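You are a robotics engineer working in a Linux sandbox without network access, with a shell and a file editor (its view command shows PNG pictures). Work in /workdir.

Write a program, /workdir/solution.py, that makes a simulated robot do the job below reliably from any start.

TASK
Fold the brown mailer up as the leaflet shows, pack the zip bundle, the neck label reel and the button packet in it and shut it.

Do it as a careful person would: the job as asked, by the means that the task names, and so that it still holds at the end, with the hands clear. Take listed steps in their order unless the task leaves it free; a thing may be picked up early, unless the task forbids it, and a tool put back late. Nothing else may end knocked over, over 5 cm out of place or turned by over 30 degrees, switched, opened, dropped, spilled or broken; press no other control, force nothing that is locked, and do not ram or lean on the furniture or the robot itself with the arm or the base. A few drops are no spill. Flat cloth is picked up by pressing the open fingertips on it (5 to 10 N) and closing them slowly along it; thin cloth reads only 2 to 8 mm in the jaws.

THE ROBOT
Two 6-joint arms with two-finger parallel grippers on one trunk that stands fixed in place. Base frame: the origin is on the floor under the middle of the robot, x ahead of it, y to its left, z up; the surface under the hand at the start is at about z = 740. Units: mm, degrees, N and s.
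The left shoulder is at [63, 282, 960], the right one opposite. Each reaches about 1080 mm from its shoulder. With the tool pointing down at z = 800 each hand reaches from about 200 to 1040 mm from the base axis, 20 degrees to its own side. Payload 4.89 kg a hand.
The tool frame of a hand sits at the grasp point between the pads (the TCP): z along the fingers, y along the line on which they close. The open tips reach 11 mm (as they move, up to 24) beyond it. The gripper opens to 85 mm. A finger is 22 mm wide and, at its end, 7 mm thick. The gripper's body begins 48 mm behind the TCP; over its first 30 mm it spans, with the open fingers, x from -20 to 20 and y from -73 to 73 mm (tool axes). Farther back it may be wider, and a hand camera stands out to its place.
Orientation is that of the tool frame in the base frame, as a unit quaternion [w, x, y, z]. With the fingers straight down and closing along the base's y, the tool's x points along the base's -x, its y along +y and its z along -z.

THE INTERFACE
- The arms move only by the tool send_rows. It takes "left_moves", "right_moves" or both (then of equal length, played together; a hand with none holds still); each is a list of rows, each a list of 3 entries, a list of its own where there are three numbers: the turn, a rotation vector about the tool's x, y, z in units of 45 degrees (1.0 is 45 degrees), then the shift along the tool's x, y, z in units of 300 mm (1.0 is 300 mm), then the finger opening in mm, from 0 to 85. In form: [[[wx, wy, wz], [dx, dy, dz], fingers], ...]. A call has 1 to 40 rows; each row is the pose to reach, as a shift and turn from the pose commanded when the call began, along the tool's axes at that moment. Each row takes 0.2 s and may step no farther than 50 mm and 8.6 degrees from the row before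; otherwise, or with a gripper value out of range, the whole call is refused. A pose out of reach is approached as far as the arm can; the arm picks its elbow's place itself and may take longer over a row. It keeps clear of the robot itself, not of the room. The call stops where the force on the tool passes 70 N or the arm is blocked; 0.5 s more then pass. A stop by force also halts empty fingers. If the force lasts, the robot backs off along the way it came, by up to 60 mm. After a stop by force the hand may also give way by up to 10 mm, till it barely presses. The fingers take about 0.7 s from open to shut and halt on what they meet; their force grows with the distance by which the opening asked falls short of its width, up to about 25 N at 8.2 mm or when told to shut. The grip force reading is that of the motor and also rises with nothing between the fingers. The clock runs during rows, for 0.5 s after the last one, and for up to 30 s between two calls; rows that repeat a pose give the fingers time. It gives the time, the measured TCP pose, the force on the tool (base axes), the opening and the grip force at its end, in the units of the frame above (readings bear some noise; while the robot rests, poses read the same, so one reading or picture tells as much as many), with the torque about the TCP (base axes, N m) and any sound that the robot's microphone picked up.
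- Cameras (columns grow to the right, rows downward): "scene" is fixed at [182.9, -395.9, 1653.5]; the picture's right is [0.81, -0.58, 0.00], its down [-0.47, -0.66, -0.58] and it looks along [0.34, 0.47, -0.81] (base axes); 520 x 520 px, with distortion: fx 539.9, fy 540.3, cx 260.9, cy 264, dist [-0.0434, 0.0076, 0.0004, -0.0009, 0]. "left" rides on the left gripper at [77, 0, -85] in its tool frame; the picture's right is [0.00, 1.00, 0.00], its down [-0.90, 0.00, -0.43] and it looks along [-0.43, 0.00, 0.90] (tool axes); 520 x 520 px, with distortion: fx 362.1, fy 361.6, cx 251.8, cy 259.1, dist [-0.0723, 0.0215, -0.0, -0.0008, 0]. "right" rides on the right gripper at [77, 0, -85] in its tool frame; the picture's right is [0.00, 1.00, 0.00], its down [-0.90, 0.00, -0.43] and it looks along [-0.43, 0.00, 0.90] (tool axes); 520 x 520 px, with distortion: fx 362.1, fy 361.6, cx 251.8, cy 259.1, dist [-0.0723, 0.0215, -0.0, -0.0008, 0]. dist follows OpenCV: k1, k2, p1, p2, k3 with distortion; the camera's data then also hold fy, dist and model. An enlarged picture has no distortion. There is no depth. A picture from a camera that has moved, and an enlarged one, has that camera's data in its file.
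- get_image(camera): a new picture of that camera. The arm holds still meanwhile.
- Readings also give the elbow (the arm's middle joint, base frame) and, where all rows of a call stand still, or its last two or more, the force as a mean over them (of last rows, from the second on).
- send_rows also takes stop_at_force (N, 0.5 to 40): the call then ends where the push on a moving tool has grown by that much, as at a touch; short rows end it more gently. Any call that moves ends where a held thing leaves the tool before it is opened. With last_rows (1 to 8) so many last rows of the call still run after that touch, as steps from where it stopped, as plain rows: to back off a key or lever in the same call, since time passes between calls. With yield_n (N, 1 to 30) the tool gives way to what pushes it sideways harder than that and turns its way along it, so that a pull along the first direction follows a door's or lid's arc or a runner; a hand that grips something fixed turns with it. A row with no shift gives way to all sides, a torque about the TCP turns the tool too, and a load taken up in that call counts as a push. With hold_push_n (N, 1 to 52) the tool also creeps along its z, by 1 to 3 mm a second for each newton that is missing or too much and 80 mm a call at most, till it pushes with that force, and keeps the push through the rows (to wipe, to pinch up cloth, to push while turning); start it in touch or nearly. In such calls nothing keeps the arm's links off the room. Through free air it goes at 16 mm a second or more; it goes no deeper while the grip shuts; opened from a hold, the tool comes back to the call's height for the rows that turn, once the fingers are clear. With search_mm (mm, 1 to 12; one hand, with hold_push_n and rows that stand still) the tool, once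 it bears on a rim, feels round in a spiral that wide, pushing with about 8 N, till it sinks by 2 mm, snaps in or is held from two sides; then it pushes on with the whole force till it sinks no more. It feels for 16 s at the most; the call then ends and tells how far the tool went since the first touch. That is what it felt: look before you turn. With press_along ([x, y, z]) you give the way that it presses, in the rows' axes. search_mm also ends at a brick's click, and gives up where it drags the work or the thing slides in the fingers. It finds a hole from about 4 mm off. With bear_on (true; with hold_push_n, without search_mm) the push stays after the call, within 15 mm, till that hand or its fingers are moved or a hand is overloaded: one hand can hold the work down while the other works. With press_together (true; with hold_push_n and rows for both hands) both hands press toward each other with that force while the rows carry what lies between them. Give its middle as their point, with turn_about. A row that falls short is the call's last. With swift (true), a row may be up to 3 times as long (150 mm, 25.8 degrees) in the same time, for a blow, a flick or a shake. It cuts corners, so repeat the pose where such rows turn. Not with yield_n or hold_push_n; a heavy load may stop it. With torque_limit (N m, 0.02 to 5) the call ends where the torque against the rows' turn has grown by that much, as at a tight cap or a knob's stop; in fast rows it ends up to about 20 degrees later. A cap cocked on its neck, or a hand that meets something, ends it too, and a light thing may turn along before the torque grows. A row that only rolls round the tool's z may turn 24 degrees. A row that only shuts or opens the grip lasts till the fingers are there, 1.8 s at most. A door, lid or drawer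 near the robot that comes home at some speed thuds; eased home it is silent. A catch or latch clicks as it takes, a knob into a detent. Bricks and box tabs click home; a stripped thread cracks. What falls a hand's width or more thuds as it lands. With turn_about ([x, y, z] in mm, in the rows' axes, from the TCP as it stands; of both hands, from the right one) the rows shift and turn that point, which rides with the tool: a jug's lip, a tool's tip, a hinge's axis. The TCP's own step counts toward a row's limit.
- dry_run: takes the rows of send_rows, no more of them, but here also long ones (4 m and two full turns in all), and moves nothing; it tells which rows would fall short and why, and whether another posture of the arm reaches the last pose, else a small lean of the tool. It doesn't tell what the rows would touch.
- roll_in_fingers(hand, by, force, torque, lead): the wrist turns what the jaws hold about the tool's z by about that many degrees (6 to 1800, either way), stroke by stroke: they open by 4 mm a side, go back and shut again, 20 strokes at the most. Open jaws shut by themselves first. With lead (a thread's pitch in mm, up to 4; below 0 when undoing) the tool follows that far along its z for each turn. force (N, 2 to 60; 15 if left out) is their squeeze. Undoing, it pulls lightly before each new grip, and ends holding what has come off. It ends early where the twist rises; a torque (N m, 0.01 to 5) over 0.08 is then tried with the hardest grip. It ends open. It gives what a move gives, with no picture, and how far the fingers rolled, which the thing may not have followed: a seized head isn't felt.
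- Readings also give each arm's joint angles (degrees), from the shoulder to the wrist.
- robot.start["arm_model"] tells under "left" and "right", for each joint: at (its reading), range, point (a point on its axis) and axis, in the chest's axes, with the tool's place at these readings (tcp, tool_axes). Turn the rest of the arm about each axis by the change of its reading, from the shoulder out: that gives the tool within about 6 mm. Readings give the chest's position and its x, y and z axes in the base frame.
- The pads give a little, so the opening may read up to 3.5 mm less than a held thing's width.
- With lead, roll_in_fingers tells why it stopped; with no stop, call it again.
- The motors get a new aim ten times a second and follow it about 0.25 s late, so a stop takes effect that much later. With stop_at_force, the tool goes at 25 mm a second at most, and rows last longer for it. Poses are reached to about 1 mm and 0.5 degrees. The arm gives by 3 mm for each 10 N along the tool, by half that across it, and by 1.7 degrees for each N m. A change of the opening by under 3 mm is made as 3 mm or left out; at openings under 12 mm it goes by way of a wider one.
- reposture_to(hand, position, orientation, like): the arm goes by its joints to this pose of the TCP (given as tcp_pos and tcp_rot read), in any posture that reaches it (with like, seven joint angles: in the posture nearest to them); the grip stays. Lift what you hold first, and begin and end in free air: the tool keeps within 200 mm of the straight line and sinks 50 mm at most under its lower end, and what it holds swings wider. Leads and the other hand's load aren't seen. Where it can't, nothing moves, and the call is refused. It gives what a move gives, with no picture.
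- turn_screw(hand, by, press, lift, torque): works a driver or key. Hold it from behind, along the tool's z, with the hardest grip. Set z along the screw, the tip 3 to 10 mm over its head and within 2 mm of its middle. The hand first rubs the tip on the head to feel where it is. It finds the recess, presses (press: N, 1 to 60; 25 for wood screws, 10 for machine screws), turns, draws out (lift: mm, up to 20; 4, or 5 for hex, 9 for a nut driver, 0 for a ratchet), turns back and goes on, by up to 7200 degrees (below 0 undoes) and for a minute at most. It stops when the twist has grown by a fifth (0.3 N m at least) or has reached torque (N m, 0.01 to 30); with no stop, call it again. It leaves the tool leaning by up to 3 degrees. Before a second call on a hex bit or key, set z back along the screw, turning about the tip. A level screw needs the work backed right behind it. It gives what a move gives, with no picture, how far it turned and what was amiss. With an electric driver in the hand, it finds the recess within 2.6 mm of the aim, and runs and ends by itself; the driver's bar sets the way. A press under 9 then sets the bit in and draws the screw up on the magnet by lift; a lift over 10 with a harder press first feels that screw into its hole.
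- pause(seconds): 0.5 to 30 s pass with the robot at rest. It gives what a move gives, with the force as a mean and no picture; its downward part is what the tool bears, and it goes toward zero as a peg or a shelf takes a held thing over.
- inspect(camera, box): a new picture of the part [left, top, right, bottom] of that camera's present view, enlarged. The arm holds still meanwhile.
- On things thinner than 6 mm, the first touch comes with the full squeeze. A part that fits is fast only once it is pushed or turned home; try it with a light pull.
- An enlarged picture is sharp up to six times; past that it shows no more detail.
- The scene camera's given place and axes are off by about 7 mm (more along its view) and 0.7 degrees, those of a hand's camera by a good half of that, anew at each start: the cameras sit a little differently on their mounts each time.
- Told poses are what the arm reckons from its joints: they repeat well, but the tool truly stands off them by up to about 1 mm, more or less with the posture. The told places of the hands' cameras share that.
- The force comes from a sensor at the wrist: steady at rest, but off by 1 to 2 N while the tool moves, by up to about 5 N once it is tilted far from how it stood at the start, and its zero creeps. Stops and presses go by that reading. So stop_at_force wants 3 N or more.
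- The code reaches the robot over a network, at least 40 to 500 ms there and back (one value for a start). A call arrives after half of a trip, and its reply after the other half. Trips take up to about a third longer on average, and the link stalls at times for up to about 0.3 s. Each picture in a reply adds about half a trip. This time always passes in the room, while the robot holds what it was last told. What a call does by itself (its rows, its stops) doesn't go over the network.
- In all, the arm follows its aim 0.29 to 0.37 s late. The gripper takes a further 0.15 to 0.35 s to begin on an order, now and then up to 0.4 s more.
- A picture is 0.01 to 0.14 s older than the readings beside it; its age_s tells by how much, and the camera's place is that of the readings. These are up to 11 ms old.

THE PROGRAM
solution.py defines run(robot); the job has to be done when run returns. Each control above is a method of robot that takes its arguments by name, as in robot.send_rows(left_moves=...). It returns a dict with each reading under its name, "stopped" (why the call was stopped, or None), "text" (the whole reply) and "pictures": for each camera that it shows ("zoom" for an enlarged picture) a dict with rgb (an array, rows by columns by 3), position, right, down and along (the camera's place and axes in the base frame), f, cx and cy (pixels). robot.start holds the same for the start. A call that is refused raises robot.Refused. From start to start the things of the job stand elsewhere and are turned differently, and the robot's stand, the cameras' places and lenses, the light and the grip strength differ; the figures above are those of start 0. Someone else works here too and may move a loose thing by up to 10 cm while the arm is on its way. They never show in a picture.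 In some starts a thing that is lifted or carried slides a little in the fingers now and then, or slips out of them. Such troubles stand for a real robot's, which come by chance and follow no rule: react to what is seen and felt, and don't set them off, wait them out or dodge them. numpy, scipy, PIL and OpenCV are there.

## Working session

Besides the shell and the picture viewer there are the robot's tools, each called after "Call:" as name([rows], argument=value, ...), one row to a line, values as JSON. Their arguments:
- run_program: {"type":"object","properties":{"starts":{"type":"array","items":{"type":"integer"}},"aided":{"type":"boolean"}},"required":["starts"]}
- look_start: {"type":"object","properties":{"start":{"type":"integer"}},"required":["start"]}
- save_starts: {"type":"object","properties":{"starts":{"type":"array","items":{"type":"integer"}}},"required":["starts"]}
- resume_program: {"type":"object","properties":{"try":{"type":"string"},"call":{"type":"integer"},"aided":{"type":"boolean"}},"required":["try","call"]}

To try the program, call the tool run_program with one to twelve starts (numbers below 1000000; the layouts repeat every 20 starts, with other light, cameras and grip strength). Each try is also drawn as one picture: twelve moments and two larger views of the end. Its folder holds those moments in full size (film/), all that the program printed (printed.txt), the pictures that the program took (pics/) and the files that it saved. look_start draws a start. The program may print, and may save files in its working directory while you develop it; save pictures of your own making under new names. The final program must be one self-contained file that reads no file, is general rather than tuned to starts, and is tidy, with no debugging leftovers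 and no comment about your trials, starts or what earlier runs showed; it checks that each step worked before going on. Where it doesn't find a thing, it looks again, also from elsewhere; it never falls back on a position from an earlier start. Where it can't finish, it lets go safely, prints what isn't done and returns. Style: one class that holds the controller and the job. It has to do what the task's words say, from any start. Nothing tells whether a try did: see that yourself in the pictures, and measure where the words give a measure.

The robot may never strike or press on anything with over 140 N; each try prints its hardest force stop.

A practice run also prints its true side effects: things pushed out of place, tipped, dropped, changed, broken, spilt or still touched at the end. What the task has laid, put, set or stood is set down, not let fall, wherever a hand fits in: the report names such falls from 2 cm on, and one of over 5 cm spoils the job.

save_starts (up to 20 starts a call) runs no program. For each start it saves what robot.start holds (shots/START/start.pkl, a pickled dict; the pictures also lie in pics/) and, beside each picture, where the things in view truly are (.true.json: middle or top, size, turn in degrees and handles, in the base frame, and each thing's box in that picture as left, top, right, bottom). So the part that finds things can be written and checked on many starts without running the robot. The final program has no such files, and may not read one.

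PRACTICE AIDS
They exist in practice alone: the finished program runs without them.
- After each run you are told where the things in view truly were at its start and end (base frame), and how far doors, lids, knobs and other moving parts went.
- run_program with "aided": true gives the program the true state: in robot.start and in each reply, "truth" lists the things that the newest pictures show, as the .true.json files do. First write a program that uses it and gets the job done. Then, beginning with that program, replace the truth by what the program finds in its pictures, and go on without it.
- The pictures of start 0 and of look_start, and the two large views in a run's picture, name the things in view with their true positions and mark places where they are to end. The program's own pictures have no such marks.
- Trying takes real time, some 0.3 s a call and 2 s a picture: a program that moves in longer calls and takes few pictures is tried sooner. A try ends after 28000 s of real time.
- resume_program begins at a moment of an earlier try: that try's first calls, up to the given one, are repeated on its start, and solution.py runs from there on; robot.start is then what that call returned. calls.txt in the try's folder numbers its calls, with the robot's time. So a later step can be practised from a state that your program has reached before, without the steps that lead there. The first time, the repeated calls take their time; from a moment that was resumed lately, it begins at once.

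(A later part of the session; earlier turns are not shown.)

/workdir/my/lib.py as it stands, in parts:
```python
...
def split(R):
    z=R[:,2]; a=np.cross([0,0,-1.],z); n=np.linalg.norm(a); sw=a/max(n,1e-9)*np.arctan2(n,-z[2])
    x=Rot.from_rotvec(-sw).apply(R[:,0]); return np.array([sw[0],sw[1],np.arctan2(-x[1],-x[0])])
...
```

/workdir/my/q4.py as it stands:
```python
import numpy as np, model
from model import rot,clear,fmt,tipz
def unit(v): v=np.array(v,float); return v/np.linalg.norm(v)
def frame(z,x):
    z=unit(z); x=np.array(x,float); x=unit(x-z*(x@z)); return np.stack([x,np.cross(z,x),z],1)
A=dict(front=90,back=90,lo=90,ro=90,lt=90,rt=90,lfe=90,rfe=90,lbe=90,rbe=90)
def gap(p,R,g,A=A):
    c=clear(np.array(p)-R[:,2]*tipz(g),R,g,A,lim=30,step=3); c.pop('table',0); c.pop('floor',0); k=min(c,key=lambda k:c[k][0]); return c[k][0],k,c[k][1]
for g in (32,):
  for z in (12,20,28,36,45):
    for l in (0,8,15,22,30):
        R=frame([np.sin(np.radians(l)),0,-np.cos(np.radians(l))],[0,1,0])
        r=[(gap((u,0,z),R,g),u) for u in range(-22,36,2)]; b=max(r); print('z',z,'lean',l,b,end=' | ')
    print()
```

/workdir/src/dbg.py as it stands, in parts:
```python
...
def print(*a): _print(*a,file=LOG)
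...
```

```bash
                self.box = state
                if not wide:
                    return views
        raise Setback('the mailer was not found as it should be')

    def survey(self):
        """Finds the blank, the table's edge and the goods, and learns from the blank how the cameras are mounted."""
        axes = pointing(leaning(10, 0), -U)
        for x, y in ((500, 50), (600, 0), (430, 100)):
            self.move_both({side: [(np.array([x, y + side * 220, TABLE + 390]), axes, 85)] for side in HAND}, 230)
            views = [self.picture(side) for side in HAND]
            self.box = self.search_pose(views, self.box, 240, range(-180, 180, 5))
            self.stand_back(HAND)
            views += [self.picture(side) for side in HAND]
            spread = {'x': 30, 'y': 30, 'heading': 10}
            state, _ = self.fit(views, self.box, spread)
            mounting = {(side, i): 4 if i < 3 else 0.4 for side in HAND for i in range(6)}
            state, support = self.fit(views, state, {**spread, **mounting})
            if support > 400:
                self.mounting = {key: state[key] for key in mounting}
                self.box = {key: state[key] for key in spread}
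                self.edge = self.find_table_edge(views)
                self.note_goods(views[::-1])
                return
        raise Setback('the flat mailer was not found')

    def note_goods(self, views):
        """Remembers where the views show the goods; returns the names of those seen."""
        seen = {}
        for name in GOODS:
            finds = [found for found in (self.find_item(view, name) for view in views) if found]
            if finds:
                seen[name] = min(finds, key=lambda found: found.misfit)
        self.goods.update(seen)
        return set(seen)

    def search_for(self, name):
        """Looks over the table from one place after another till the item is seen."""
        places = [(self.edge + ahead, y) for y in (-480, -300, -120, 120, 380) for ahead in (110, 270)]
        if name in self.goods:
            places.sort(key=lambda place: np.linalg.norm(self.goods[name].at - place))
        for x, y in places:
            side = 1 if y > 0 else -1
            self.stand_back(HAND)
            self.move(side, [(np.array([x, y, TABLE + 380]), pointing(leaning(10, 0), -U), 85)], 230)
            if name in self.note_goods([self.picture(side)]):
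                self.stand_back(HAND)
                return
        raise Setback(f'the {name} was not found')

E
cat > p3.py <<'E'
    # ------------------------------------------------------------------ handling the goods

    def in_mailer_frame(self, at):
        return (turn(Z, -self.box['heading']) @ (at[0] - self.box['x'], at[1] - self.box['y'], 0))[:2]

    def grasp_pose(self, name, at, camera_way):
        """The hand leans toward its camera, so as to clear the lid later; the zips are held near one end."""
        length, width = GOODS[name]
        zips = name == 'zip bundle'
        span, point = (width, (*at, 0) + 42 * camera_way) if zips else (length, np.array([*at, 0.0]))
        upward = Z * cos(17) + camera_way * sin(17)
        upward = unit(upward - V * max(0, (point[1] - 440) / 266 + upward[1]))
        axes = pointing(-upward, camera_way)
        height = 3 + 11 * abs(axes[2, 0]) + span / 2 * abs(axes[2, 1])
        return point + (TABLE + height) * Z - finger_reach(span) * axes[:, 2], axes, span

    def pick(self, name):
        """Takes the item off the table with the hand on its side, after a close look at it."""
        if name not in self.goods:
            self.search_for(name)
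        for _ in range(5):
            item = self.goods[name]
            side = 1 if item.at[1] > self.box['y'] else -1
            yaw = {'zip bundle': item.yaw, 'button packet': item.yaw + 90, 'neck label reel': 0}[name]
            way = turn(Z, yaw) @ U
            way *= np.sign(way @ ((-0.8, -0.6, 0) if side > 0 else (-1, -0.3, 0)))
            hover = np.array([min(item.at[0], 780), min(item.at[1], 440), TABLE + 170]), pointing(-Z, way), 85
            beside_lid = abs(item.at[1] - self.box['y']) < 260 and self.box.get('back', 0) > 30
            if beside_lid:
                hover = self.shifted(hover, z=130)
            self.move(side, [(np.r_[hover[0][:2], max(self.aim[side][0][2] - 60, hover[0][2])], *hover[1:]), hover], 230)
            if name not in self.note_goods([self.picture(side)]):
                self.search_for(name)
            elif np.linalg.norm(self.goods[name].at - item.at) < 12 and (
                    name == 'neck label reel' or abs(wrapped(self.goods[name].yaw - item.yaw, 180)) < 8):
                break
        else:
            raise Setback(f'the {name} does not stay in one place')
        if name != 'neck label reel':
            way = turn(Z, wrapped(self.goods[name].yaw - item.yaw, 180)) @ way
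        position, axes, span = self.grasp_pose(name, self.goods[name].at, way)
        self.move(side, [(position + 28 * Z, axes, span + 20)], 180)
        if self.touch(side, (position, axes, span + 20), 6, 25) > 4:
            raise Setback(f'the fingers came down on something beside the {name}')
        self.grip(side, span - 6)
        self.carried = SimpleNamespace(name=name, side=side, span=span, way=way, grasp=self.aim[side],
                                       at=self.goods[name].at)
        self.move(side, [self.shifted(self.aim[side], z=28)], 80)
        self.check_hold()

    def check_hold(self):
        held = self.carried
        if not held.span - 4.8 < self.opening(held.side) < held.span + 6:
            self.carried = None
            raise Setback(f'the {held.name} is not in the fingers')

    def carrying(self, at, way):
        """The pose that holds the carried item as it lay, with its middle at a place and the camera toward way."""
        held = self.carried
        rotation = turn(Z, np.degrees(np.arctan2(np.cross(held.way, way)[2], held.way @ way)))
        position, axes, opening = held.grasp
        return (*at, 0) + rotation @ (position - (*held.at, 0)), rotation @ axes, opening

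    def put_aside(self):
        """Sets the carried item down on a free place outside the room that the folding needs."""
        held = self.carried
        others = [item.at for name, item in self.goods.items() if name != held.name]
        places = [np.array([self.edge + ahead, held.side * aside]) for aside in (390, 490) for ahead in (170, 70, 270)]
        free = [at for at in places if all(np.linalg.norm(at - other) > 95 for other in others)]
        at = min(free, key=lambda place: np.linalg.norm(place - held.at) + 3 * abs(place[1]))
        pose = self.carrying(at, -U)
        height = max(self.aim[held.side][0][2] - pose[0][2], 28)
        self.move(held.side, [self.shifted(pose, z=height), self.shifted(pose, z=12)], 150)
        self.check_hold()
        self.touch(held.side, self.shifted(pose, z=-1), 5, 20)
        self.carried = None
        self.grip(held.side, held.span + 16)
        self.move(held.side, [self.shifted(self.aim[held.side], z=130)], 200)
        self.goods[held.name] = SimpleNamespace(at=at, yaw=90 if held.name == 'button packet' else 0)

    def in_the_way(self, name):
        """Whether the item lies where the mailer is to be folded, or where the blank passes on its way there."""
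        item, (length, width) = self.goods[name], GOODS[name]
        way = np.array([cos(item.yaw), sin(item.yaw)])
        points = [item.at + way * share * (length - width) / 2 for share in (-1, 0, 1)]
        if min(abs(y) for _, y in points) < 315 + width / 2:
            return True
        start = np.array([self.box[key] for key in ('x', 'y', 'heading')])
        for pose in np.linspace(start, (self.edge + 95, 0, 0), 8):
            for x, y in points:
                u, v, _ = turn(Z, -pose[2]) @ (x - pose[0], y - pose[1], 0)
                if any(cv2.pointPolygonTest(np.float32(panel[3]), (u, v), True) > -width / 2 - 8
                       for panel in PANELS.values()):
                    return True
        return False

    def make_room(self):
        for name in GOODS:
            if name not in self.goods:
                self.search_for(name)
        for name in sorted(GOODS, key=lambda name: -abs(self.goods[name].at[1])):
            if self.in_the_way(name):
                self.pick(name)
                self.put_aside()
        self.note_goods(self.look(reach=120))
        return not any(self.in_the_way(name) for name in GOODS)

    def is_packed(self, name):
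        u, v = self.in_mailer_frame(self.goods[name].at)
        return abs(u) < 45 and abs(v) < 72

    def pack(self, name):
        """Carries the item low to the mailer, lifts it over the wall and sets it in as deep as the hand fits."""
        if self.is_packed(name):
            return True
        self.pick(name)
        held, side = self.carried, self.carried.side
        zips = name == 'zip bundle'

        def inside():
            u, v, z = SLOTS[name]
            if zips:
                return self.tip((u, v + side * 40, z), -Z, side * V, held.grasp[2], finger_reach(held.span) * Z)
            return self.tip((u, v, z), leaning(-17, 0), -U, held.grasp[2], finger_reach(held.span) * Z)

        goal, position = inside(), self.aim[side][0]
        aside = np.array([goal[0][0], self.box['y'] + side * 230, position[2]])
        level = self.carrying(held.at, turn(Z, self.box['heading']) @ (side * V if zips else -U))[1]
        self.move(side, [(aside, level, goal[2])], 150)
        self.check_hold()
        self.look([-side], reach=120)
        self.move(-side, [self.shifted(self.aim[-side], v=-side * 110)], 230)
        goal = inside()
        above = self.shifted(goal, z=122 - SLOTS[name][2] if zips else 70)
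        self.move(side, [(np.r_[aside[:2], above[0][2]], *above[1:]), above], 150)
        self.check_hold()
        self.move(side, [self.shifted(goal, z=45)], 80)
        if self.touch(side, goal, 5, 25) > 10:
            self.move(side, [above], 80)
            raise Setback(f'the {name} met something on its way in')
        self.carried = None
        self.grip(side, held.span + 6)
        self.move(side, [above], 100)
        self.move(side, [self.shifted(above, u=-30, v=side * 100, z=50)], 200)
        if name not in self.note_goods(self.look()):
            self.search_for(name)
        return self.is_packed(name)

    # ------------------------------------------------------------------ raising the front and back walls

    def bring_to_edge(self):
        """Slides the blank under the fingertips till its front wall stands out over the table's edge."""
        for _ in range(5):
            miss = np.array([self.edge + 95 - self.box['x'], -self.box['y'], -self.box['heading']])
            if (np.abs(miss) < (12, 25, 7)).all():
                return True
            change = miss * (1.1, 1.1, 1.25)
            twist = turn(Z, -self.box['heading'] - change[2] / 2)
            start = self.tip((0, 0, 0), -Z, twist @ -U, 85)
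            self.move_both({1: [self.shifted(start, z=100), self.shifted(start, z=12)],
                            -1: [(self.aim[-1][0] - 200 * V, *self.aim[-1][1:])]}, 230)
            self.touch(1, self.shifted(start, z=-6), 6)
            position, axes, _ = self.shifted(self.aim[1], z=-14)
            self.move(1, [(position, axes, 85)])
            self.move(1, [(position + (*change[:2], 0), turn(Z, change[2]) @ axes, 85)], 45, 15)
            self.move(1, [self.shifted(self.aim[1], z=60)])
            for key, step in zip(('x', 'y', 'heading'), miss * (0.95, 0.95, 0.85)):
                self.box[key] += step
            self.look(reach=80)
        return False

    def raise_front(self):
        """One hand holds the floor; the other lifts the front wall from below and creases it well past upright."""
        along = leaning(-28, 0)
        inward = np.sign(pointing(along, -V)[0, 1])

        def push(angle):
            if angle >= 74:
                point, _ = outer_face('front', {'front': angle}, -113, -40)
                return self.tip(point, along, -V, 0, (0, 4.8 * inward, 23.8))
            point, _ = outer_face('front', {'front': angle}, -125, -40)
            return self.tip(point, along, -V, 0, (0, 11 * inward, 7.8))

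        start = max(self.box.get('front', 0) - 10, 0)
        hold = self.tip((21, 0, 3), leaning(17, 17), V)
        self.move(-1, [self.shifted(push(start), u=-14, v=-60, z=170)], 230)
        self.press_down(1, hold, 45, [self.shifted(hold, z=110)])
        self.move(-1, [self.shifted(push(start), u=-14, z=80), self.shifted(push(start), u=-14)], 200)
        angles = (0, 5, 10, 15, 20, 30, 40, 50, 60, 70, 80, 90, 100, 110, 120, 131, 142)
        self.move(-1, [push(start)] + [push(angle) for angle in angles if angle > start], 55)
        self.wait(25 if start else 14)
        back = push(70)
        self.move(-1, [push(angle) for angle in (130, 119, 108, 97, 86, 75)] + [self.shifted(back, u=-15)], 100)
        self.move(-1, [self.shifted(back, u=-15, v=-150, z=120)], 230)
        self.stop_pressing(1, 100)
        self.box['front'] = 82
        self.look(unsure=['front'])
        return self.box['front'] > 76

    def front_hold(self, angle, opening, frame, roll=0, about=0, lift=0, depth=30):
        """The left hand on the front wall standing at that angle, with the mailer rolled about the line v = about."""
        upward, rolled, axis = Z * sin(angle) - U * cos(angle), turn(U, -roll), V * about
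        point = np.array([-54, 30, HALF_CARD + lift]) + upward * (71 - depth)
        return self.tip(rolled @ (point - axis) + axis, rolled @ -(upward * cos(15) + V * sin(15)), rolled @ V,
                        opening, 23.8 * Z, frame)

    def pinch(self, side, approach):
        self.move(side, approach, 200)
        if not 1.5 < self.grip(side, 0) < 9:
            raise Setback('the holding hand missed the wall')

    def pinch_front(self):
        angle = self.box['front']
        above = self.front_hold(angle, 36, self.box, depth=-12)
        self.pinch(1, [self.shifted(above, u=-45, v=70, z=110), self.shifted(above, u=-45, z=20), above,
                       self.front_hold(angle, 36, self.box)])

    def release_front(self, frame, angle):
        self.grip(1, 36)
        above = self.front_hold(angle, 36, frame, depth=-12)
        self.move(1, [above, self.shifted(above, u=-45, z=25)])

    def work_place(self, heading=0.0):
        return {'x': float(np.clip(520, self.edge + 105, self.edge + 145)), 'y': 0.0, 'heading': heading}

    def lift_back(self):
        """Tilts the blank by its front wall to get a finger under the far end, and gives the back its first bend."""
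        along = turn(Z, 10) @ leaning(0, -66)
        axes, front = pointing(along, V), self.box['front']

        def under(angle, sag=1):
            point, normal = outer_face('tuck flap', {'back': angle, 'lid': 9 * sag, 'tuck flap': 3 * sag}, 264, -78)
            point = point + normal * (11 * abs(axes[:, 0] @ normal) + 12 * abs(axes[:, 1] @ normal)) + along * 28
            return self.tip(np.maximum(point, (-np.inf, -np.inf, 14)), along, V)

        self.pinch_front()
        frame = self.work_place()
        self.box.update(frame)
        start = under(0, 0)
        self.move(1, [self.front_hold(front, 0, frame, lift=2)], 60, 20)
        self.move_both({1: [self.front_hold(front, 0, frame, roll=13, about=200)],
                        -1: [self.shifted(start, v=-45, z=120)]}, 230)
        self.move(-1, [self.shifted(start, v=-45), start])
        self.move(1, [self.front_hold(front, 0, frame)], 60, 15)
        self.grip(1, 36)
        hold = self.tip((0, -10, 3), leaning(-8, 25), -U)
        self.press_down(1, hold, 45, [self.front_hold(front, 36, frame, depth=-30), self.shifted(hold, z=97)])
        self.move(-1, [under(angle) for angle in (6, 12, 20, 30, 40, 50, 60, 70, 80)], 100)
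        self.move(-1, [under(angle, 0) for angle in (65, 50, 33, 24)] + [self.shifted(under(24, 0), v=-90)])
        self.stop_pressing(1, 100)
        self.box['back'] = 40
        self.look(unsure=['back'])
        return self.box['back'] > 22

    def raise_back(self):
        """With the left flap held down, a finger behind the lid creases the back wall well past upright."""
        def push(angle, bend=8):
            point, _ = outer_face('lid', {'back': angle, 'lid': bend}, 254 if angle <= 80 else 214, -60)
            point += (11, 0, -34 if angle <= 80 else 0)
            return self.tip(np.maximum(point, (-np.inf, -np.inf, 6)), leaning(0, -45), -U)

        start = min(self.box['back'] - 12, 60)
        hold = self.tip((0, 159, 3), leaning(0, 33), V, 85)
        self.press_down(1, hold, 45, [self.shifted(hold, v=40, z=170), self.shifted(hold, z=107)])
        first = push(start, 0)
        self.move(-1, [self.shifted(first, v=-130, z=150), self.shifted(first, v=-130), first], 200)
        self.move(-1, [push(angle) for angle in (45, 60, 70, 80, 95, 110, 125, 139) if angle > start], 120)
        self.wait(14)
        self.move(-1, [push(angle, 0) for angle in (125, 110, 95, 80, 66)] + [self.shifted(push(66, 0), v=-150, z=30)])
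        self.stop_pressing(1, 110, 30)
        self.box['back'] = 78
        self.look(unsure=['back'])
        return self.box['back'] > 68

    # ------------------------------------------------------------------ closing the sides

    def back_hold(self, angle, opening, frame, roll=0, about=0, lift=0, out=0):
        """The right hand, from the side, on the back wall and its ear; arguments as for the front hold."""
        upward, rolled, axis = U * cos(angle) + Z * sin(angle), turn(U, roll), -V * about
        along = V * cos(20) - upward * sin(20)
        point = np.array([54, -76, HALF_CARD + lift]) + upward * 42 - along * out
        return self.tip(rolled @ (point - axis) + axis, rolled @ along, rolled @ upward, opening, 23.8 * Z, frame)

    def squeeze(self, side, name, angles, u, radius, yaw=0, widest=85):
        """One finger turns an ear or a wing, while the other comes to lie behind the panel that it hangs on."""
        parent, (_, hinge), _, _ = PANELS[name]
        along = np.array([sin(yaw) * sin(60), -side * cos(yaw) * sin(60), -cos(60)])
        axes = pointing(along, Z)
        finger = np.sign(-axes[0, 1] * u)
        point, normal = outer_face(name, angles, u, hinge + side * radius)
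        corner = self.tip(outer_face(parent, angles, u, hinge + side * HALF_CARD)[0], -Z, -U, 0, np.zeros(3))[0]
        opening = 20
        for _ in range(4):
            position, turned, _ = self.against(point, normal, along, Z, opening, finger)
            opening = np.clip(opening / 2 + (position - corner) @ turned[:, 1] * finger + 0.5, 0, widest)
        return self.against(point, normal, along, Z, opening, finger)

    def fold_ear(self, side, wall):
        name, end = f'{HAND[side]} {wall} ear', 1 if wall == 'back' else -1

        def at(angle, yaw=0, widest=85, radius=40, standing=max(self.box[wall], 88)):
            return self.squeeze(side, name, {wall: standing, name: angle}, 82 * end, radius, yaw * (end > 0), widest)

        first = at(0, 0, 0, 36, self.box[wall] - 3)
        self.move(side, [self.shifted(first, 14 * end, side * 35, 10), self.shifted(first, u=14 * end)], 200)
        steps = ((0, 0, 0, 36), (20, 0, 0, 36), (40, 0, 25, 38), (60, 3, 45), (80, 6, 55), (100, 10), (115, 12),
                 (130, 14), (148, 16, 85, 42))
        self.move(side, [at(*step) for step in steps], 60)
        self.wait(3)
        last = at(70, 5, 55)
        self.move(side, [at(120, 12), at(95, 10), last, self.shifted(last, v=side * 55, z=10)], 100)
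        self.box[name] = 85

    def roll_wall(self, side, hold):
        """Raises the side flap, rolls its inner wall over the ears and pinches its tabs into the floor's slots."""
        outer, top, inner = (f'{HAND[side]} {part}' for part in ('outer', 'top', 'inner'))
        finger, u = -side, -12

        def under_end(angle, roll):
            point, _ = outer_face(inner, {outer: angle, top: roll / 2}, u, side * 240)
            position, axes, opening = self.tip(point, leaning(0, side * 40), -U, 0, (0, finger * 12, 1.8))
            return np.maximum(position, (-np.inf, -np.inf, TABLE + 23)), axes, opening

        def on_face(angle, roll, lean, radius, opening=None):
            point, normal = outer_face(inner, {outer: angle, top: roll / 2}, u, side * (171.2 + radius))
            along = leaning(0, side * lean)
            if opening is None:
                opening = 30
                for _ in range(4):
                    position, axes, _ = self.against(point, normal, along, -U, opening, finger)
                    other = position + axes @ (0, -finger * opening / 2, finger_reach(opening))
                    opening += (95.2 - side * self.in_mailer_frame(other)[1]) / cos(lean)
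            return self.against(point, normal, along, -U, opening, finger)

        def astride(opening, z):
            return self.tip((u, side * (95.2 - max(opening, 10) / 2), z), -Z, -U, opening)

        start = self.shifted(under_end(0, 0), v=-side * 12)
        self.move_both({-side: [hold(tilted=True)], side: [self.shifted(start, v=side * 42, z=60)]}, 200)
        self.move(side, [self.shifted(start, v=side * 42), start])
        self.move(-side, [hold()], 60, 15)
        self.move(side, [under_end(angle, 12) for angle in (12, 20, 30, 40)]
                  + [on_face(angle, 14, lean, 40, opening)
                     for angle, lean, opening in ((50, 40, 0), (65, 38, 15), (80, 30, 35), (90, 25, 50))], 90)
        self.move(side, [on_face(90, roll, 25, 40, 52) for roll in (30, 50, 70)] + [on_face(90, 90, 22, 36)], 60)
        for step in ((105, 16, 36), (120, 10, 38), (135, 5, 41), (150, 0, 48)):
            self.move(side, [on_face(90, *step)], 40)
        self.clicked = False
        self.move(side, [astride(44, 22)], 40)
        for opening in (44, 34, 25, 17, 11, 0):
            self.move(side, [astride(opening, 8)] * 2, 40)
        closed = self.opening(side)
        self.grip(side, 26)
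        self.move(side, [astride(10, 8)[:2] + (26,), self.shifted(astride(10, 92), opening=26)], 100)
        self.grip(side, 0)
        self.move(side, [astride(0, 82)], 60)
        for force in (15, 20):
            self.touch(side, self.shifted(astride(0, 60), v=-side), force)
        self.move(side, [self.shifted(self.aim[side], z=45)], 100)
        self.move(side, [self.shifted(self.aim[side], -25, side * 60, 30)])
        self.box.update({outer: 90, top: 90, 'front': 90, 'back': 90,
                         HAND[side] + ' front ear': 90, HAND[side] + ' back ear': 90})
        return self.clicked and closed < 14

    def close_side(self, side):
        """The other hand holds a wall upright while this one turns both ears in and rolls the side wall over them."""
        frame = self.work_place()
        if side > 0:
            angle = self.box['back']
            outside = self.back_hold(angle, 40, self.box, out=85)
            self.pinch(-1, [self.shifted(outside, z=110), outside, self.back_hold(angle, 40, self.box)])

            def hold(tilted=False):
                if tilted:
                    return self.back_hold(80, 0, frame, roll=7, about=150, lift=8)
                return self.back_hold(87, 0, frame, lift=-2)

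            self.move(-1, [self.back_hold(angle, 0, frame, lift=3), hold()], 60, 20)
            self.box.update(frame, back=87)
        else:
            self.pinch_front()

            def hold(tilted=False):
                if tilted:
                    return self.front_hold(90, 0, frame, roll=9, about=150)
                return self.front_hold(90, 0, frame, lift=-2)

            self.move(1, [self.front_hold(self.box['front'], 0, frame, lift=1), hold()], 60, 20)
            self.box.update(frame, front=90)
        self.look([side])
        self.move(side, [self.tip((60, side * 185, 150), leaning(0, side * 50), Z)], 230)
        for wall in ('back', 'front'):
            self.fold_ear(side, wall)
        self.move(side, [self.shifted(self.aim[side], v=side * 10, z=40)])
        latched = self.roll_wall(side, hold)
        if side > 0:
            self.grip(-1, 38)
            self.move(-1, [self.back_hold(88, 38, frame, out=95)])
        else:
            self.release_front(frame, 90)
        self.look(unsure=[HAND[side] + ' outer'])
        return latched and self.box[HAND[side] + ' outer'] > 80

    # ------------------------------------------------------------------ shutting the lid

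    def bend_flap(self):
        """Swings the mailer round a little, so that the right hand can take the tuck flap by its end and crease it."""
        def on_flap(angle, opening, out=0):
            rotation, offset = panel_frames({**self.box, 'tuck flap': angle})['tuck flap']
            along = V * cos(5) - rotation[:, 0] * sin(5)
            return self.tip(rotation @ (271.6, -56, 0) + offset - along * out, along, rotation[:, 0], opening, 23.8 * Z)

        self.pinch_front()
        frame = self.work_place(27)
        self.move(1, [self.front_hold(90, 0, frame)], 60, 20)
        self.box.update(frame)
        self.look([-1])
        start = self.box['tuck flap']
        self.pinch(-1, [self.shifted(on_flap(start, 40, 80), z=50), on_flap(start, 40, 60), on_flap(start, 40)])
        self.move(-1, [on_flap(angle, 0) for angle in (15, 30, 45, 60, 75, 90, 105, 114) if angle > start])
        self.wait(3)
        self.move(-1, [on_flap(angle, 0) for angle in (100, 85, 68)])
        self.grip(-1, 30)
        self.move(-1, [on_flap(68, 30, 110)])
        self.move(-1, [self.tip((70, -190, 210), leaning(0, -60), Z, 30)])
        frame = self.work_place()
        self.move(1, [self.front_hold(90, 0, frame)], 60, 20)
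        self.box.update(frame)
        self.box['tuck flap'] = 65
        self.release_front(frame, 90)
        self.look(unsure=['tuck flap'])
        return self.box['tuck flap'] > 52

    def hold_side_wall(self, side):
        """Presses the mailer down by the top of a side wall, clear of the lid's way."""
        hold = self.tip((0, side * 85.5, 77), leaning(0, side * 24), side * V, 70, (-11, 0, finger_reach(70)))
        self.press_down(side, hold, 25, [self.shifted(hold, -30, side * 110, 130), self.shifted(hold, 0, side * 45, 36)])

    def fold_wing(self, side):
        name = HAND[side] + ' wing'

        def at(angle, widest=85, lid=2):
            return self.squeeze(side, name, {'back': 88, 'lid': lid, name: angle}, 187, 48, 0, widest)

        self.hold_side_wall(-side)
        first = at(0, 0, -2)
        self.move(side, [self.shifted(first, 14, side * 45, 70), self.shifted(first, 14, side * 45, 10),
                         self.shifted(first, u=14)], 200)
        steps = ((0, 0, 0), (15, 0, 8), (40, 25, 8), (60, 50, 6), (80, 60, 4), (100,), (115,), (130,), (145,), (158,))
        self.move(side, [at(*step) for step in steps], 60)
        self.wait(3)
        self.move(side, [at(130), at(100), at(75, 60), self.shifted(at(75, 60), v=side * 55, z=20)], 100)
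        self.stop_pressing(-side, 30, 60)
        self.box[name] = 90
        self.look(unsure=[name])
        return self.box[name] > 80

    def shut(self):
        """Cages lid and tuck flap between the left fingers, leads the flap in behind the front wall, presses home."""
        def caged(lid, flap, radius, lean, slack=0):
            angles, along = {'back': 89, 'lid': lid, 'tuck flap': flap}, leaning(lean, 0)
            finger = np.sign(-pointing(along, V)[0, 1])
            point, normal = outer_face('tuck flap', angles, 229.6 + radius, 10)
            on_lid, lid_normal = outer_face('lid', angles, 180, 0)
            on_lid = self.tip(on_lid, -Z, -U, 0, np.zeros(3))[0]
            lid_normal, opening = turn(Z, self.box['heading']) @ lid_normal, 45
            for _ in range(4):
                position, axes, _ = self.against(point, normal, along, V, opening, finger)
                other = position + axes @ (0, -finger * opening / 2, finger_reach(opening))
                gap = (on_lid - other) @ lid_normal / (-finger * axes[:, 1] @ lid_normal)
                opening = min(85, opening + gap + slack)
            return self.against(point, normal, along, V, opening, finger)

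        def on_lid(lid, radius, opening, lean=0):
            along = leaning(lean, 0)
            point, normal = outer_face('lid', {'back': 89, 'lid': lid}, 125 + radius, 10)
            return self.against(point, normal, along, V, opening, np.sign(pointing(along, V)[0, 1]))

        self.hold_side_wall(-1)
        first = caged(0, 55, 40, 10, 12)
        self.move(1, [self.shifted(first, v=60, z=70), self.shifted(first, z=35), first], 200)
        steps = ((3, 70, 40, 10, 12), (5, 85, 40, 10, 12), (6, 100, 40, 10, 10), (7, 112, 40, 10, 8), (12, 114, 40, 8),
                 (20, 114, 40, 5), (30, 114, 38, 0), (38, 115, 36, -5), (46, 116, 35, -10), (52, 116, 35, -10),
                 (58, 116, 34, -10), (63, 113, 30, -10), (67, 110, 26, -10))
        for first_step in range(0, len(steps), 3):
            self.move(1, [caged(*step) for step in steps[first_step:first_step + 3]], 50)
        self.move(1, [on_lid(67, 62, 70, -8), on_lid(72, 66, 75, -5), on_lid(78, 70, 80), on_lid(84, 80, 80),
                      on_lid(87, 88, 80)], 40)
        self.touch(1, on_lid(98, 88, 80), 15, 10)
        self.wait(3)
        self.move(1, [self.shifted(self.aim[1], z=70)], 50)
        self.stop_pressing(-1, 50, 40)
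        self.box.update({'lid': 90, 'tuck flap': 90})
        self.look(unsure=['lid'])
        return self.box['lid'] > 84

    # ------------------------------------------------------------------ the job

    def attempt(self, step, *arguments):
        """Runs a step till its own check says that it has worked, three times at the most."""
        for _ in range(3):
            try:
                if step(*arguments):
                    return True
            except (Setback, self.robot.Refused) as trouble:
                print('Setback:', trouble)
                self.let_go()
                self.look(reach=120)
        return False

    def do_job(self):
        steps = [('making room', self.make_room),
                 ('bringing the blank to the edge', self.bring_to_edge),
                 ('raising the front wall', self.raise_front),
                 ('lifting the back wall', self.lift_back),
                 ('raising the back wall', self.raise_back),
                 ('closing the left side', self.close_side, 1),
                 ('closing the right side', self.close_side, -1),
                 *((f'packing the {name}', self.pack, name) for name in SLOTS),
                 ('bending the tuck flap', self.bend_flap),
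                 ('folding the right wing', self.fold_wing, -1),
                 ('folding the left wing', self.fold_wing, 1),
                 ('shutting the lid', self.shut)]
        try:
            self.survey()
            while steps and self.attempt(*steps[0][1:]):
                steps.pop(0)
        except (Setback, self.robot.Refused) as trouble:
            print('Giving up:', trouble)
        print('Not done: ' + ', '.join(step[0] for step in steps) if steps else 'The mailer is packed and shut.')
E
cat > p4.py <<'E'


def run(robot):
    Packer(robot).do_job()
E
python3 - <<'E'
s=open('/workdir/src/p0.py').read()
s=s.replace("GOODS_HEIGHT = 16\n","GOODS_HEIGHT = 16\n# in the order of packing: where each item goes (u, v), and how far down the hand fits there (z of the fingertips)\nSLOTS = {'neck label reel': (21, -29, 24), 'button packet': (22, 27, 24), 'zip bundle': (-19, 0, 39)}\n")
open('/workdir/src/p0.py','w').write(s)
E
cat > dbg.py <<'E'


# ---------------- practice wrapper (not part of the final program)
import pickle, traceback
np.set_printoptions(suppress=True,precision=1,linewidth=250)
LOG=open('log.txt','w',buffering=1); _print=print
def print(*a): _print(*a,file=LOG)
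TN={'front wall':'front','back wall':'back','lid':'lid','tuck flap':'tuck flap'}
for _h in ('left','right'):
    TN.update({f'{_h} front ear':f'{_h} front ear',f'{_h} back ear':f'{_h} back ear',f'{_h} lid wing':f'{_h} wing',f'{_h} outer wall':f'{_h} outer',f'{_h} wall top':f'{_h} top',f'{_h} inner wall':f'{_h} inner'})
def short(k): return ''.join(w[0] for w in k.split()[:-1])+{'wing':'W','outer':'O','top':'T','inner':'I','lid':'Lid','flap':'F'}.get(k.split()[-1],k.split()[-1][0])
class Spy:
    def __init__(s,robot): s.r=robot; s.start=robot.start; s.Refused=robot.Refused; s.n=0; s.T={}; s.seen=[]; s.take(robot.start)
    def take(s,r):
        t=r.get('truth')
        if t:
            if isinstance(t,dict): t=t['things']
            s.seen=[]
            for x in t: k=x['name'].replace('brown mailer ',''); k=TN.get(k,k); s.T[k]=x; s.seen.append(k)
        return r
    def __getattr__(s,name):
        def f(**kw): s.n+=1; return s.take(getattr(s.r,name)(**kw))
        return f
class Debug(Packer):
    TRUTH=False; VERBOSE=(); HOLDER_PICS=False
    def __init__(s,robot): super().__init__(Spy(robot)); s.stage=''; s.looks=[]; s.pics=[]
    def true(s):
        T=s.robot.T
        if 'brown mailer' not in T: return None
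        m=T['brown mailer']; st=dict(x=m['centre'][0],y=m['centre'][1],heading=wrapped(m['yaw']+90))
        st.update({k:T[k]['now'] for k in s.robot.seen if 'now' in T[k]}); return st
    def angs(s,st): return ' '.join(f'{short(k)}={st[k]:.0f}' for k in PANELS if k in st and abs(st[k])>1.5)
    def tr(s):
        t=s.true()
        if not t: return ''
        m=s.robot.T['brown mailer']; return f"c{s.in_mailer_frame((t['x'],t['y']))} z{m['centre'][2]-740:.0f} h{t['heading']-s.box['heading']:.0f} "+s.angs(t)
    def send(s,rows,**o):
        r=super().send(rows,**o); M=turn(Z,-s.box['heading']); import sys
        f=sys._getframe(1)
        while f.f_code.co_name in ('move','move_both','grip','touch'): f=f.f_back
        print(f'  #{s.robot.n} {f.f_code.co_name}:{f.f_lineno}',*[f"|{HAND[h][0]} p{np.r_[s.in_mailer_frame(s.measured(h)[0]),s.measured(h)[0][2]-740].round()} e{M@(s.measured(h)[0]-s.aim[h][0])} F{(M@s.reading[HAND[h]+'_force']).round()} o{s.opening(h):.1f}" for h in rows],s.tr(),*([] if not r else ['STOP '+('touch' if 'changed by as' in r else r[:110])]),*re.findall(r'heard:.*',s.reading.get('text') or ''))
        return r
    def picture(s,side):
        v=super().picture(side); s.pics.append((s.robot.n,side)); s.seen_all=getattr(s,'seen_all',{}); s.seen_all.update(s.true() or {}); return v
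    def look(s,sides=HAND,unsure=(),reach=40):
        before=dict(s.box); s.seen_all={}; k=len(s.pics); err=None; s.last_look=None
        if s.TRUTH:
            s.stand_back(sides); views=[s.picture(h) for h in sides]
            if len(sides)==1: s.picture(-list(sides)[0])
            s.box={**before,**{k:v for k,v in s.seen_all.items() if 'inner' not in k}}
        else:
            try: views=super().look(sides,unsure,reach)
            except Setback as e: err=e
        t=dict(s.seen_all)
        s.looks.append(dict(stage=s.stage,before=before,after=dict(s.box),true=t,pics=s.pics[k:],sides=list(sides),unsure=list(unsure),reach=reach))
        pickle.dump(dict(looks=s.looks,tint=s.table_tint,mounting=s.mounting,edge=s.edge),open('looks.pkl','wb'))
        print(f'LOOK #{s.robot.n} {s.stage}',np.array([s.box[k] for k in ('x','y','heading')]),s.angs(s.box),s.last_look and '(%d %.2f)'%s.last_look,
              *([] if s.TRUTH or not t else ['ERR',np.array([s.box[k]-t[k] for k in ('x','y','heading')]),' '.join(f'{short(k)}{s.box[k]-t[k]:+.0f}' for k in PANELS if k in t and k in s.box and abs(s.box[k]-t[k])>3)]))
        if err: raise err
        return views
    def note_goods(s,views):
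        r=super().note_goods(views); print('GOODS',{k[:3]:(s.goods[k].at,round(s.goods[k].yaw),*([s.goods[k].at-s.robot.T[k]['centre'][:2]] if k in s.robot.T else [])) for k in r}); return r
    def attempt(s,step,*a):
        s.stage=step.__name__+''.join(f' {x}' for x in a)
        if hasattr(s.robot.r,'tag'): s.robot.r.tag=s.stage
        print(f"== {s.stage} t={s.reading['time']:.0f} call {s.robot.n} edge {s.edge}")
        pickle.dump({k:getattr(s,k) for k in ('box','goods','edge','mounting','table_tint','aim')},open(f'state_{s.robot.n:03d}.pkl','wb'))
        def once(*a):
            r=step(*a); print('RESULT',s.stage,r); return r
        return super().attempt(once,*a)
def run(robot):
    P=Debug(robot)
    if hasattr(robot,'attach'): robot.attach(P,globals())
    try: P.do_job()
    except Exception: print(traceback.format_exc()); _print('CRASH')
E
cat > mk.sh <<'E'
#!/bin/bash
# mk.sh final | mk.sh [extra python lines]
cd /workdir/src
if [ "$1" = final ]; then cat p0.py p1.py p2.py p2b.py p3.py p4.py > ../solution.py
else (cat p0.py p1.py p2.py p2b.py p3.py dbg.py; for l in "$@"; do echo "$l"; done) > ../solution.py; fi
E
chmod +x mk.sh
cat > mock.py <<'E'
# kinematic check of solution.py; the world is taken to be as the program believes
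import sys,os,json; sys.path.insert(0,'/workdir/my'); os.makedirs('/tmp/mk',exist_ok=True); os.chdir('/tmp/mk')
import model,numpy as np
from types import SimpleNamespace as NS
start=int(sys.argv[1]); EDGE=float(sys.argv[2]); CLEAR=len(sys.argv)>3
class M(model.Mock):
    def attach(s,P,G):
        s.Pk=P; s.G=G; T={t['name']:t for t in s.truth}; s.truth=None; P.robot.T={}; s.hits={}
        def survey():
            axes=G['pointing'](G['leaning'](10,0),-G['U'])
            P.move_both({side:[(np.array([500,50+side*220,1130.]),axes,85)] for side in (1,-1)},230)
            m=T['brown mailer']; P.box=dict(x=m['centre'][0],y=m['centre'][1],heading=m['yaw']+90); P.edge=EDGE; P.stand_back((1,-1))
            P.goods={k:NS(at=np.array(T[k]['centre'][:2],float),yaw=T[k]['yaw']) for k in G['GOODS']}
        def look(sides=(1,-1),unsure=(),reach=40):
            P.stand_back(sides); P.box={**{k:0 for k in G['PANELS'] if 'inner' not in k},**P.box}
            if P.stage.startswith('pack') and not P.carried: k=P.stage[5:]; P.goods[k].at=np.array([P.box['x'],P.box['y']])
            return []
        P.survey=survey; P.look=look; P.picture=lambda s:None; P.note_goods=lambda v:set(G['GOODS'])
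        P.opening=lambda side:(P.carried.span if P.carried and P.carried.side==side else max(3,s.g[G['HAND'][side]]))
        touch=P.touch
        def t2(side,pose,force,speed=12):
            f=sys._getframe(1).f_code.co_name; d={'press_down':11,'bring_to_edge':9,'roll_wall':12,'shut':10}.get(f,0)
            touch(side,(pose[0]+[0,0,d],*pose[1:]),force,speed); P.clicked=True; return d
        P.touch=t2
    def note(s,kind,val,txt):
        f=sys._getframe(1)
        while f and f.f_code.co_name in ('note','send_rows','f','send','move','move_both','grip','touch','t2','stand_back','look','press_down','pinch'): f=f.f_back
        where=f'{f.f_code.co_name}:{f.f_lineno}'
        if kind=='chest':
            val=min(max(P[0]-160,P[2]-797)-r for a,b,r in model.capsules(txt,s.q[txt])[2:] for P in np.linspace(a,b,5))
        if kind=='wall':
            w=model.capsules(txt,s.q[txt]); val=635-max(max(a[1],b[1])+r for a,b,r in w); val+=30
        if kind=='gap':
            for h in s.q:
                p,R=s.P[h]; W=np.vstack(list(model.gpts(s.g[h],12).values()))@R.T+p
                W2=np.vstack([W]+[np.linspace(a,b,4)+[r,0,0] for a,b,r in model.capsules(h,s.q[h])[2:]]); m=(W2[:,1]>-260)&(W2[:,1]<400)&(W2[:,2]<1020)
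                if m.any(): super().note('leaf',(EDGE+465+0.2*(W2[m,2]-740)-W2[m,0]).min(),h+' '+where)
                super().note('beam',np.maximum(W[:,0]-160,W[:,2]-797).min(),h+' '+where)
                if CLEAR and h in s.moving and p[2]<1060:
                    b=s.Pk.box; Mx=model.rot([0,0,1],-b['heading']); sh={'front':'front','back':'back','lid':'lid','tuck flap':'tuck'}
                    for hh in ('left','right'): sh.update({f'{hh} front ear':hh[0]+'fe',f'{hh} back ear':hh[0]+'be',f'{hh} wing':hh[0]+'wing',f'{hh} outer':hh[0]+'o',f'{hh} top':hh[0]+'t'})
                    for k,(d,part) in model.clear(Mx@(p-[b['x'],b['y'],740]),Mx@R,s.g[h],{sh[k]:v for k,v in b.items() if k in sh},lim=9,step=4).items():
                        D=s.hits.setdefault((s.tag,where,h[0]),{})
                        if k not in D or d<D[k][0]: D[k]=(d,part)
        super().note(kind,val,txt+' '+where)
    def send_rows(s,**kw):
        s.moving=[h for h in s.q if h+'_moves' in kw]; r=super().send_rows(**kw); r['stopped']=None; return r
    def report(s):
        th={'jstep':-20,'ik':-0.5,'lim':10,'sing':0.3,'low':30,'chest':30,'gap':40,'wall':45,'leaf':25,'beam':20}
        for (tag,k),(v,t) in s.worst.items():
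            if v<th[k]: print(f'{tag:22s}{k:6s}{v:7.1f} {t}')
        for k,D in s.hits.items(): print(*k,model.fmt(D))
        print('time',round(s.t),'calls',s.n)
m=M(start); g={}
exec(open('/workdir/solution.py').read(),g); g['run'](m); m.report()
os.system('grep -v "^  #\|^==\|True$" log.txt | tail -12')
E
./mk.sh; time python3 mock.py 1 347 c
```

```text
The mailer is packed and shut.
make_room             lim       4.9 call 18 right j2 put_aside:654
raise_front           chest    29.7 call 33 right raise_front:769
raise_front           gap      28.7 call 33 lknu--grip raise_front:769
lift_back             leaf     -9.5 call 43 right lift_back:822
close_side 1          sing      0.3 call 76 right roll_wall:918
close_side -1         gap      26.0 call 124 lplug-grip roll_wall:926
pack neck label reel  lim       4.9 call 146 right j2 pick:622
make_room pick:622 r table:8pad+
make_room pick:624 r table:2pad+
make_room put_aside:654 r table:1pad+
make_room put_aside:656 r table:6pad+
bring_to_edge bring_to_edge:741 l floor:0pad- table:3pad-
bring_to_edge bring_to_edge:743 l table:-11pad- floor:-1pad+
bring_to_edge bring_to_edge:744 l table:-11pad- floor:-1pad+ front:-1pad+ ro:0fin- rfe:-1pad-
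raise_front raise_front:766 l floor:-1pad- table:-1pad+
raise_front raise_front:767 r table:-22pad+
raise_front raise_front:769 r table:-22pad+ front:-1pad-
lift_back pinch_front:794 l front:-1pad+
lift_back lift_back:819 l front:-1pad+
lift_back lift_back:820 l front:-1pad-
lift_back lift_back:822 r table:3fin+ tuck:-0fin+
lift_back lift_back:823 l front:-1pad+
lift_back lift_back:826 l floor:-1pad+ table:-0pad+
lift_back lift_back:827 r table:8fin+ tuck:5fin+
raise_back raise_back:843 l table:-3pad+ lo:-1pad- lt:-1pad+ li:-0fin+
raise_back raise_back:845 r tuck:1knu+
raise_back raise_back:846 r tuck:-1pad- lid:0fin- rwing:8fin-
close_side 1 close_side:950 r rbe:-1pad+ rwing:6cam back:-1pad+
close_side 1 close_side:957 r back:-1fin+ rbe:-1fin+ rwing:6cam
close_side 1 fold_ear:887 l lbe:-1fin+ back:-1pad- lfe:-1fin+ front:-1pad+
close_side 1 fold_ear:890 l back:-1pad- lbe:-1pad- front:-1pad+ lfe:-1fin2+
close_side 1 roll_wall:918 r back:-1pad- rbe:-1fin2- rwing:2pad- lid:0pad-
close_side 1 roll_wall:919 l table:1fin+ li:-1fin+
close_side 1 roll_wall:920 r back:-1pad+ lid:4pad- rbe:-1pad- rwing:5cam
close_side 1 roll_wall:924 l lfe:-0pad+ lbe:8pad+
close_side 1 roll_wall:926 l lfe:-1pad+ lbe:6pad+
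close_side 1 roll_wall:928 l lfe:-0pad+ lbe:5pad+
close_side 1 roll_wall:930 l lfe:-1fin2+ lbe:3fin2+ table:8pad- floor:5pad- lo:5pad+
close_side 1 roll_wall:932 l table:8pad- floor:6pad- lfe:3knu+ lbe:9pad+ lo:6pad+
close_side 1 roll_wall:933 l table:8pad- floor:6pad- lfe:3knu+ lo:6pad+
close_side 1 roll_wall:937 l lfe:5pad+
close_side 1 close_side:976 r rbe:5knu- rwing:5cam
close_side -1 pinch_front:794 l front:-1pad+
close_side -1 close_side:967 l front:-1pad+
close_side -1 fold_ear:887 r rbe:-1pad+ back:0pad+ rfe:-1pad+ rwing:6cam front:0pad-
close_side -1 fold_ear:890 r back:1pad+ rfe:-1knu- rbe:-1pad+ front:0pad-
close_side -1 roll_wall:918 l front:-1pad+
close_side -1 roll_wall:919 r table:1fin- ri:-1fin-
close_side -1 roll_wall:920 l front:-1pad+
close_side -1 roll_wall:924 r rfe:1pad- rbe:8pad-
close_side -1 roll_wall:926 r rfe:-1pad- rbe:4pad-
close_side -1 roll_wall:928 r rfe:-0pad- rbe:4pad-
close_side -1 roll_wall:930 r rfe:-1fin2- rbe:1fin2- table:8pad+ floor:5pad+ ro:5pad-
close_side -1 roll_wall:932 r table:8pad+ floor:6pad+ rfe:3knu- rbe:9pad- ro:6pad-
close_side -1 roll_wall:933 r table:8pad+ floor:6pad+ rfe:3knu- rbe:9pad- ro:6pad-
close_side -1 roll_wall:937 r rfe:4pad-
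pack neck label reel pick:622 r table:8pad+
pack neck label reel pick:624 r table:2pad+
pack neck label reel pack:717 r rt:3link- ri:3link- ro:5knu-
pack neck label reel pack:721 r rbe:9fin2- ro:5link- rt:-1link- ri:-0link-
pack button packet pick:622 r table:9pad+
pack button packet pick:624 r table:2pad+
pack button packet pack:714 r tuck:8plug
pack button packet pack:716 r tuck:8plug
pack button packet pack:717 r lid:8plug tuck:8plug lt:1link+ li:1link+ lo:4knu+
pack button packet pack:721 r lid:8plug lfe:8fin2+ lbe:7fin2+ lo:3link+ lt:-1link+ li:0link+
pack button packet pack:722 r lid:8plug tuck:8plug
pack zip bundle pick:622 l table:5pad+
pack zip bundle pick:624 l table:3pad+
pack zip bundle pack:714 l tuck:6knu2+
pack zip bundle pack:716 l tuck:6knu2+ lid:6knu2+
pack zip bundle pack:717 l lid:6knu2+ tuck:6knu2+ front:8fin2-
pack zip bundle pack:721 l front:4fin- lid:5knu2+
pack zip bundle pack:722 l lid:6knu2+ tuck:6knu2+
bend_flap pinch_front:794 l front:-1pad+
bend_flap bend_flap:994 l front:-1pad+
bend_flap bend_flap:998 r tuck:-1pad+
bend_flap bend_flap:999 r tuck:-1pad+ rwing:2knu2-
bend_flap bend_flap:1006 l front:-1fin- lt:7fin2- li:7fin2-
bend_flap release_front:800 l tuck:2body
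fold_wing -1 hold_side_wall:1016 l lwing:-1knu+ lid:7fin+ tuck:6plug lo:-0pad- lt:-0pad- li:3pad- lfe:4pad- lbe:4pad+
fold_wing -1 fold_wing:1029 r rwing:-1pad+ lid:2pad+ tuck:6knu-
fold_wing -1 fold_wing:1031 r lid:3pad+ rwing:-1knu+
fold_wing -1 stop_pressing:268 l lid:7fin+ lwing:-1knu+
fold_wing -1 fold_wing:1034 l lwing:7fin+
fold_wing 1 hold_side_wall:1016 r lid:7fin- tuck:6plug rwing:2pad- ro:-0pad- rt:-0pad- ri:3pad- rfe:4pad+ rbe:4pad-
fold_wing 1 fold_wing:1029 l lwing:-1pad- lid:2pad- tuck:6knu+
fold_wing 1 fold_wing:1031 l lid:3pad- lwing:-1knu-
fold_wing 1 stop_pressing:268 r lid:7fin- rwing:2pad-
shut hold_side_wall:1016 r lid:7fin- tuck:6plug rwing:2pad- ro:-0pad- rt:-0pad- ri:3pad- rfe:4pad+ rbe:4pad-
shut shut:1065 l tuck:-1pad+ lid:-1fin+
shut shut:1066 l tuck:-1knu2+
shut shut:1070 l tuck:-1knu2+
shut stop_pressing:268 r lid:7fin- rwing:2pad-
time 568 calls 237/workdir/src/mock.py:56: SyntaxWarning: invalid escape sequence '\|'
  os.system('grep -v "^  #\|^==\|True$" log.txt | tail -12')

real	0m13.643s
user	0m13.618s
sys	0m0.137s
```

```bash
cd /workdir/my; cat > q5.py <<'E'
exec(open('q4.py').read().split('for g in')[0])
def lean(u=0,v=0): return -unit([np.tan(np.radians(u)),np.tan(np.radians(v)),1])
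for g,s in ((56,-1),(64,1)):
  for z in (18,21,24):
    for lv in (8,14,20):
        R=frame(lean(-20,-s*lv),[-1,0,0])
        print(g,'z',z,'lean',lv,[(v,*gap((21,s*v,z),R,g)) for v in (28,33,38)])
E
python3 q5.py | sed 's/np.float64//g'
```

```text
56 z 18 lean 8 [(28, (5.3), 'ri', 'link-'), (33, (0.3), 'ri', 'link-'), (38, (-1.4), 'ri', 'link-')]
56 z 18 lean 14 [(28, (11.3), 'rt', 'link-'), (33, (6.6), 'rt', 'link-'), (38, (2.4), 'rt', 'link-')]
56 z 18 lean 20 [(28, (13.1), 'lid', 'plug'), (33, (13.1), 'lid', 'plug'), (38, (9.3), 'ri', 'fin-')]
56 z 21 lean 8 [(28, (5.3), 'rt', 'link-'), (33, (0.4), 'rt', 'link-'), (38, (-1.3), 'rt', 'link-')]
56 z 21 lean 14 [(28, (12.3), 'rt', 'link-'), (33, (8.1), 'rt', 'link-'), (38, (4.9), 'rt', 'link-')]
56 z 21 lean 20 [(28, (13.1), 'lid', 'plug'), (33, (13.1), 'lid', 'plug'), (38, (9.3), 'ri', 'fin-')]
56 z 24 lean 8 [(28, (6.2), 'rt', 'link-'), (33, (2.5), 'rt', 'link-'), (38, (0.4), 'ri', 'fin2-')]
56 z 24 lean 14 [(28, (13.9), 'rt', 'link-'), (33, (10.1), 'ri', 'fin2-'), (38, (5.1), 'ri', 'fin2-')]
56 z 24 lean 20 [(28, (13.1), 'lid', 'plug'), (33, (13.1), 'lid', 'plug'), (38, (9.3), 'ri', 'fin-')]
64 z 18 lean 8 [(28, (1.9), 'li', 'link+'), (33, (-1.3), 'lt', 'link+'), (38, (-1.3), 'lt', 'link+')]
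64 z 18 lean 14 [(28, (8.4), 'lt', 'link+'), (33, (4.1), 'lt', 'link+'), (38, (1.2), 'li', 'fin2+')]
64 z 18 lean 20 [(28, (12.4), 'lid', 'plug'), (33, (10.5), 'li', 'fin+'), (38, (5.5), 'li', 'fin+')]
64 z 21 lean 8 [(28, (2.0), 'lt', 'link+'), (33, (-0.4), 'lt', 'link+'), (38, (-1.2), 'lt', 'link+')]
64 z 21 lean 14 [(28, (9.9), 'lt', 'link+'), (33, (6.2), 'li', 'fin2+'), (38, (1.2), 'li', 'fin2+')]
64 z 21 lean 20 [(28, (12.4), 'lid', 'plug'), (33, (10.5), 'li', 'fin+'), (38, (5.5), 'li', 'fin+')]
64 z 24 lean 8 [(28, (3.8), 'lt', 'link+'), (33, (1.4), 'li', 'fin2+'), (38, (-1.3), 'lt', 'fin2+')]
64 z 24 lean 14 [(28, (11.2), 'lt', 'fin2+'), (33, (6.2), 'lt', 'fin2+'), (38, (1.2), 'lt', 'fin2+')]
64 z 24 lean 20 [(28, (12.4), 'lid', 'plug'), (33, (10.5), 'li', 'fin+'), (38, (5.5), 'li', 'fin+')]
```

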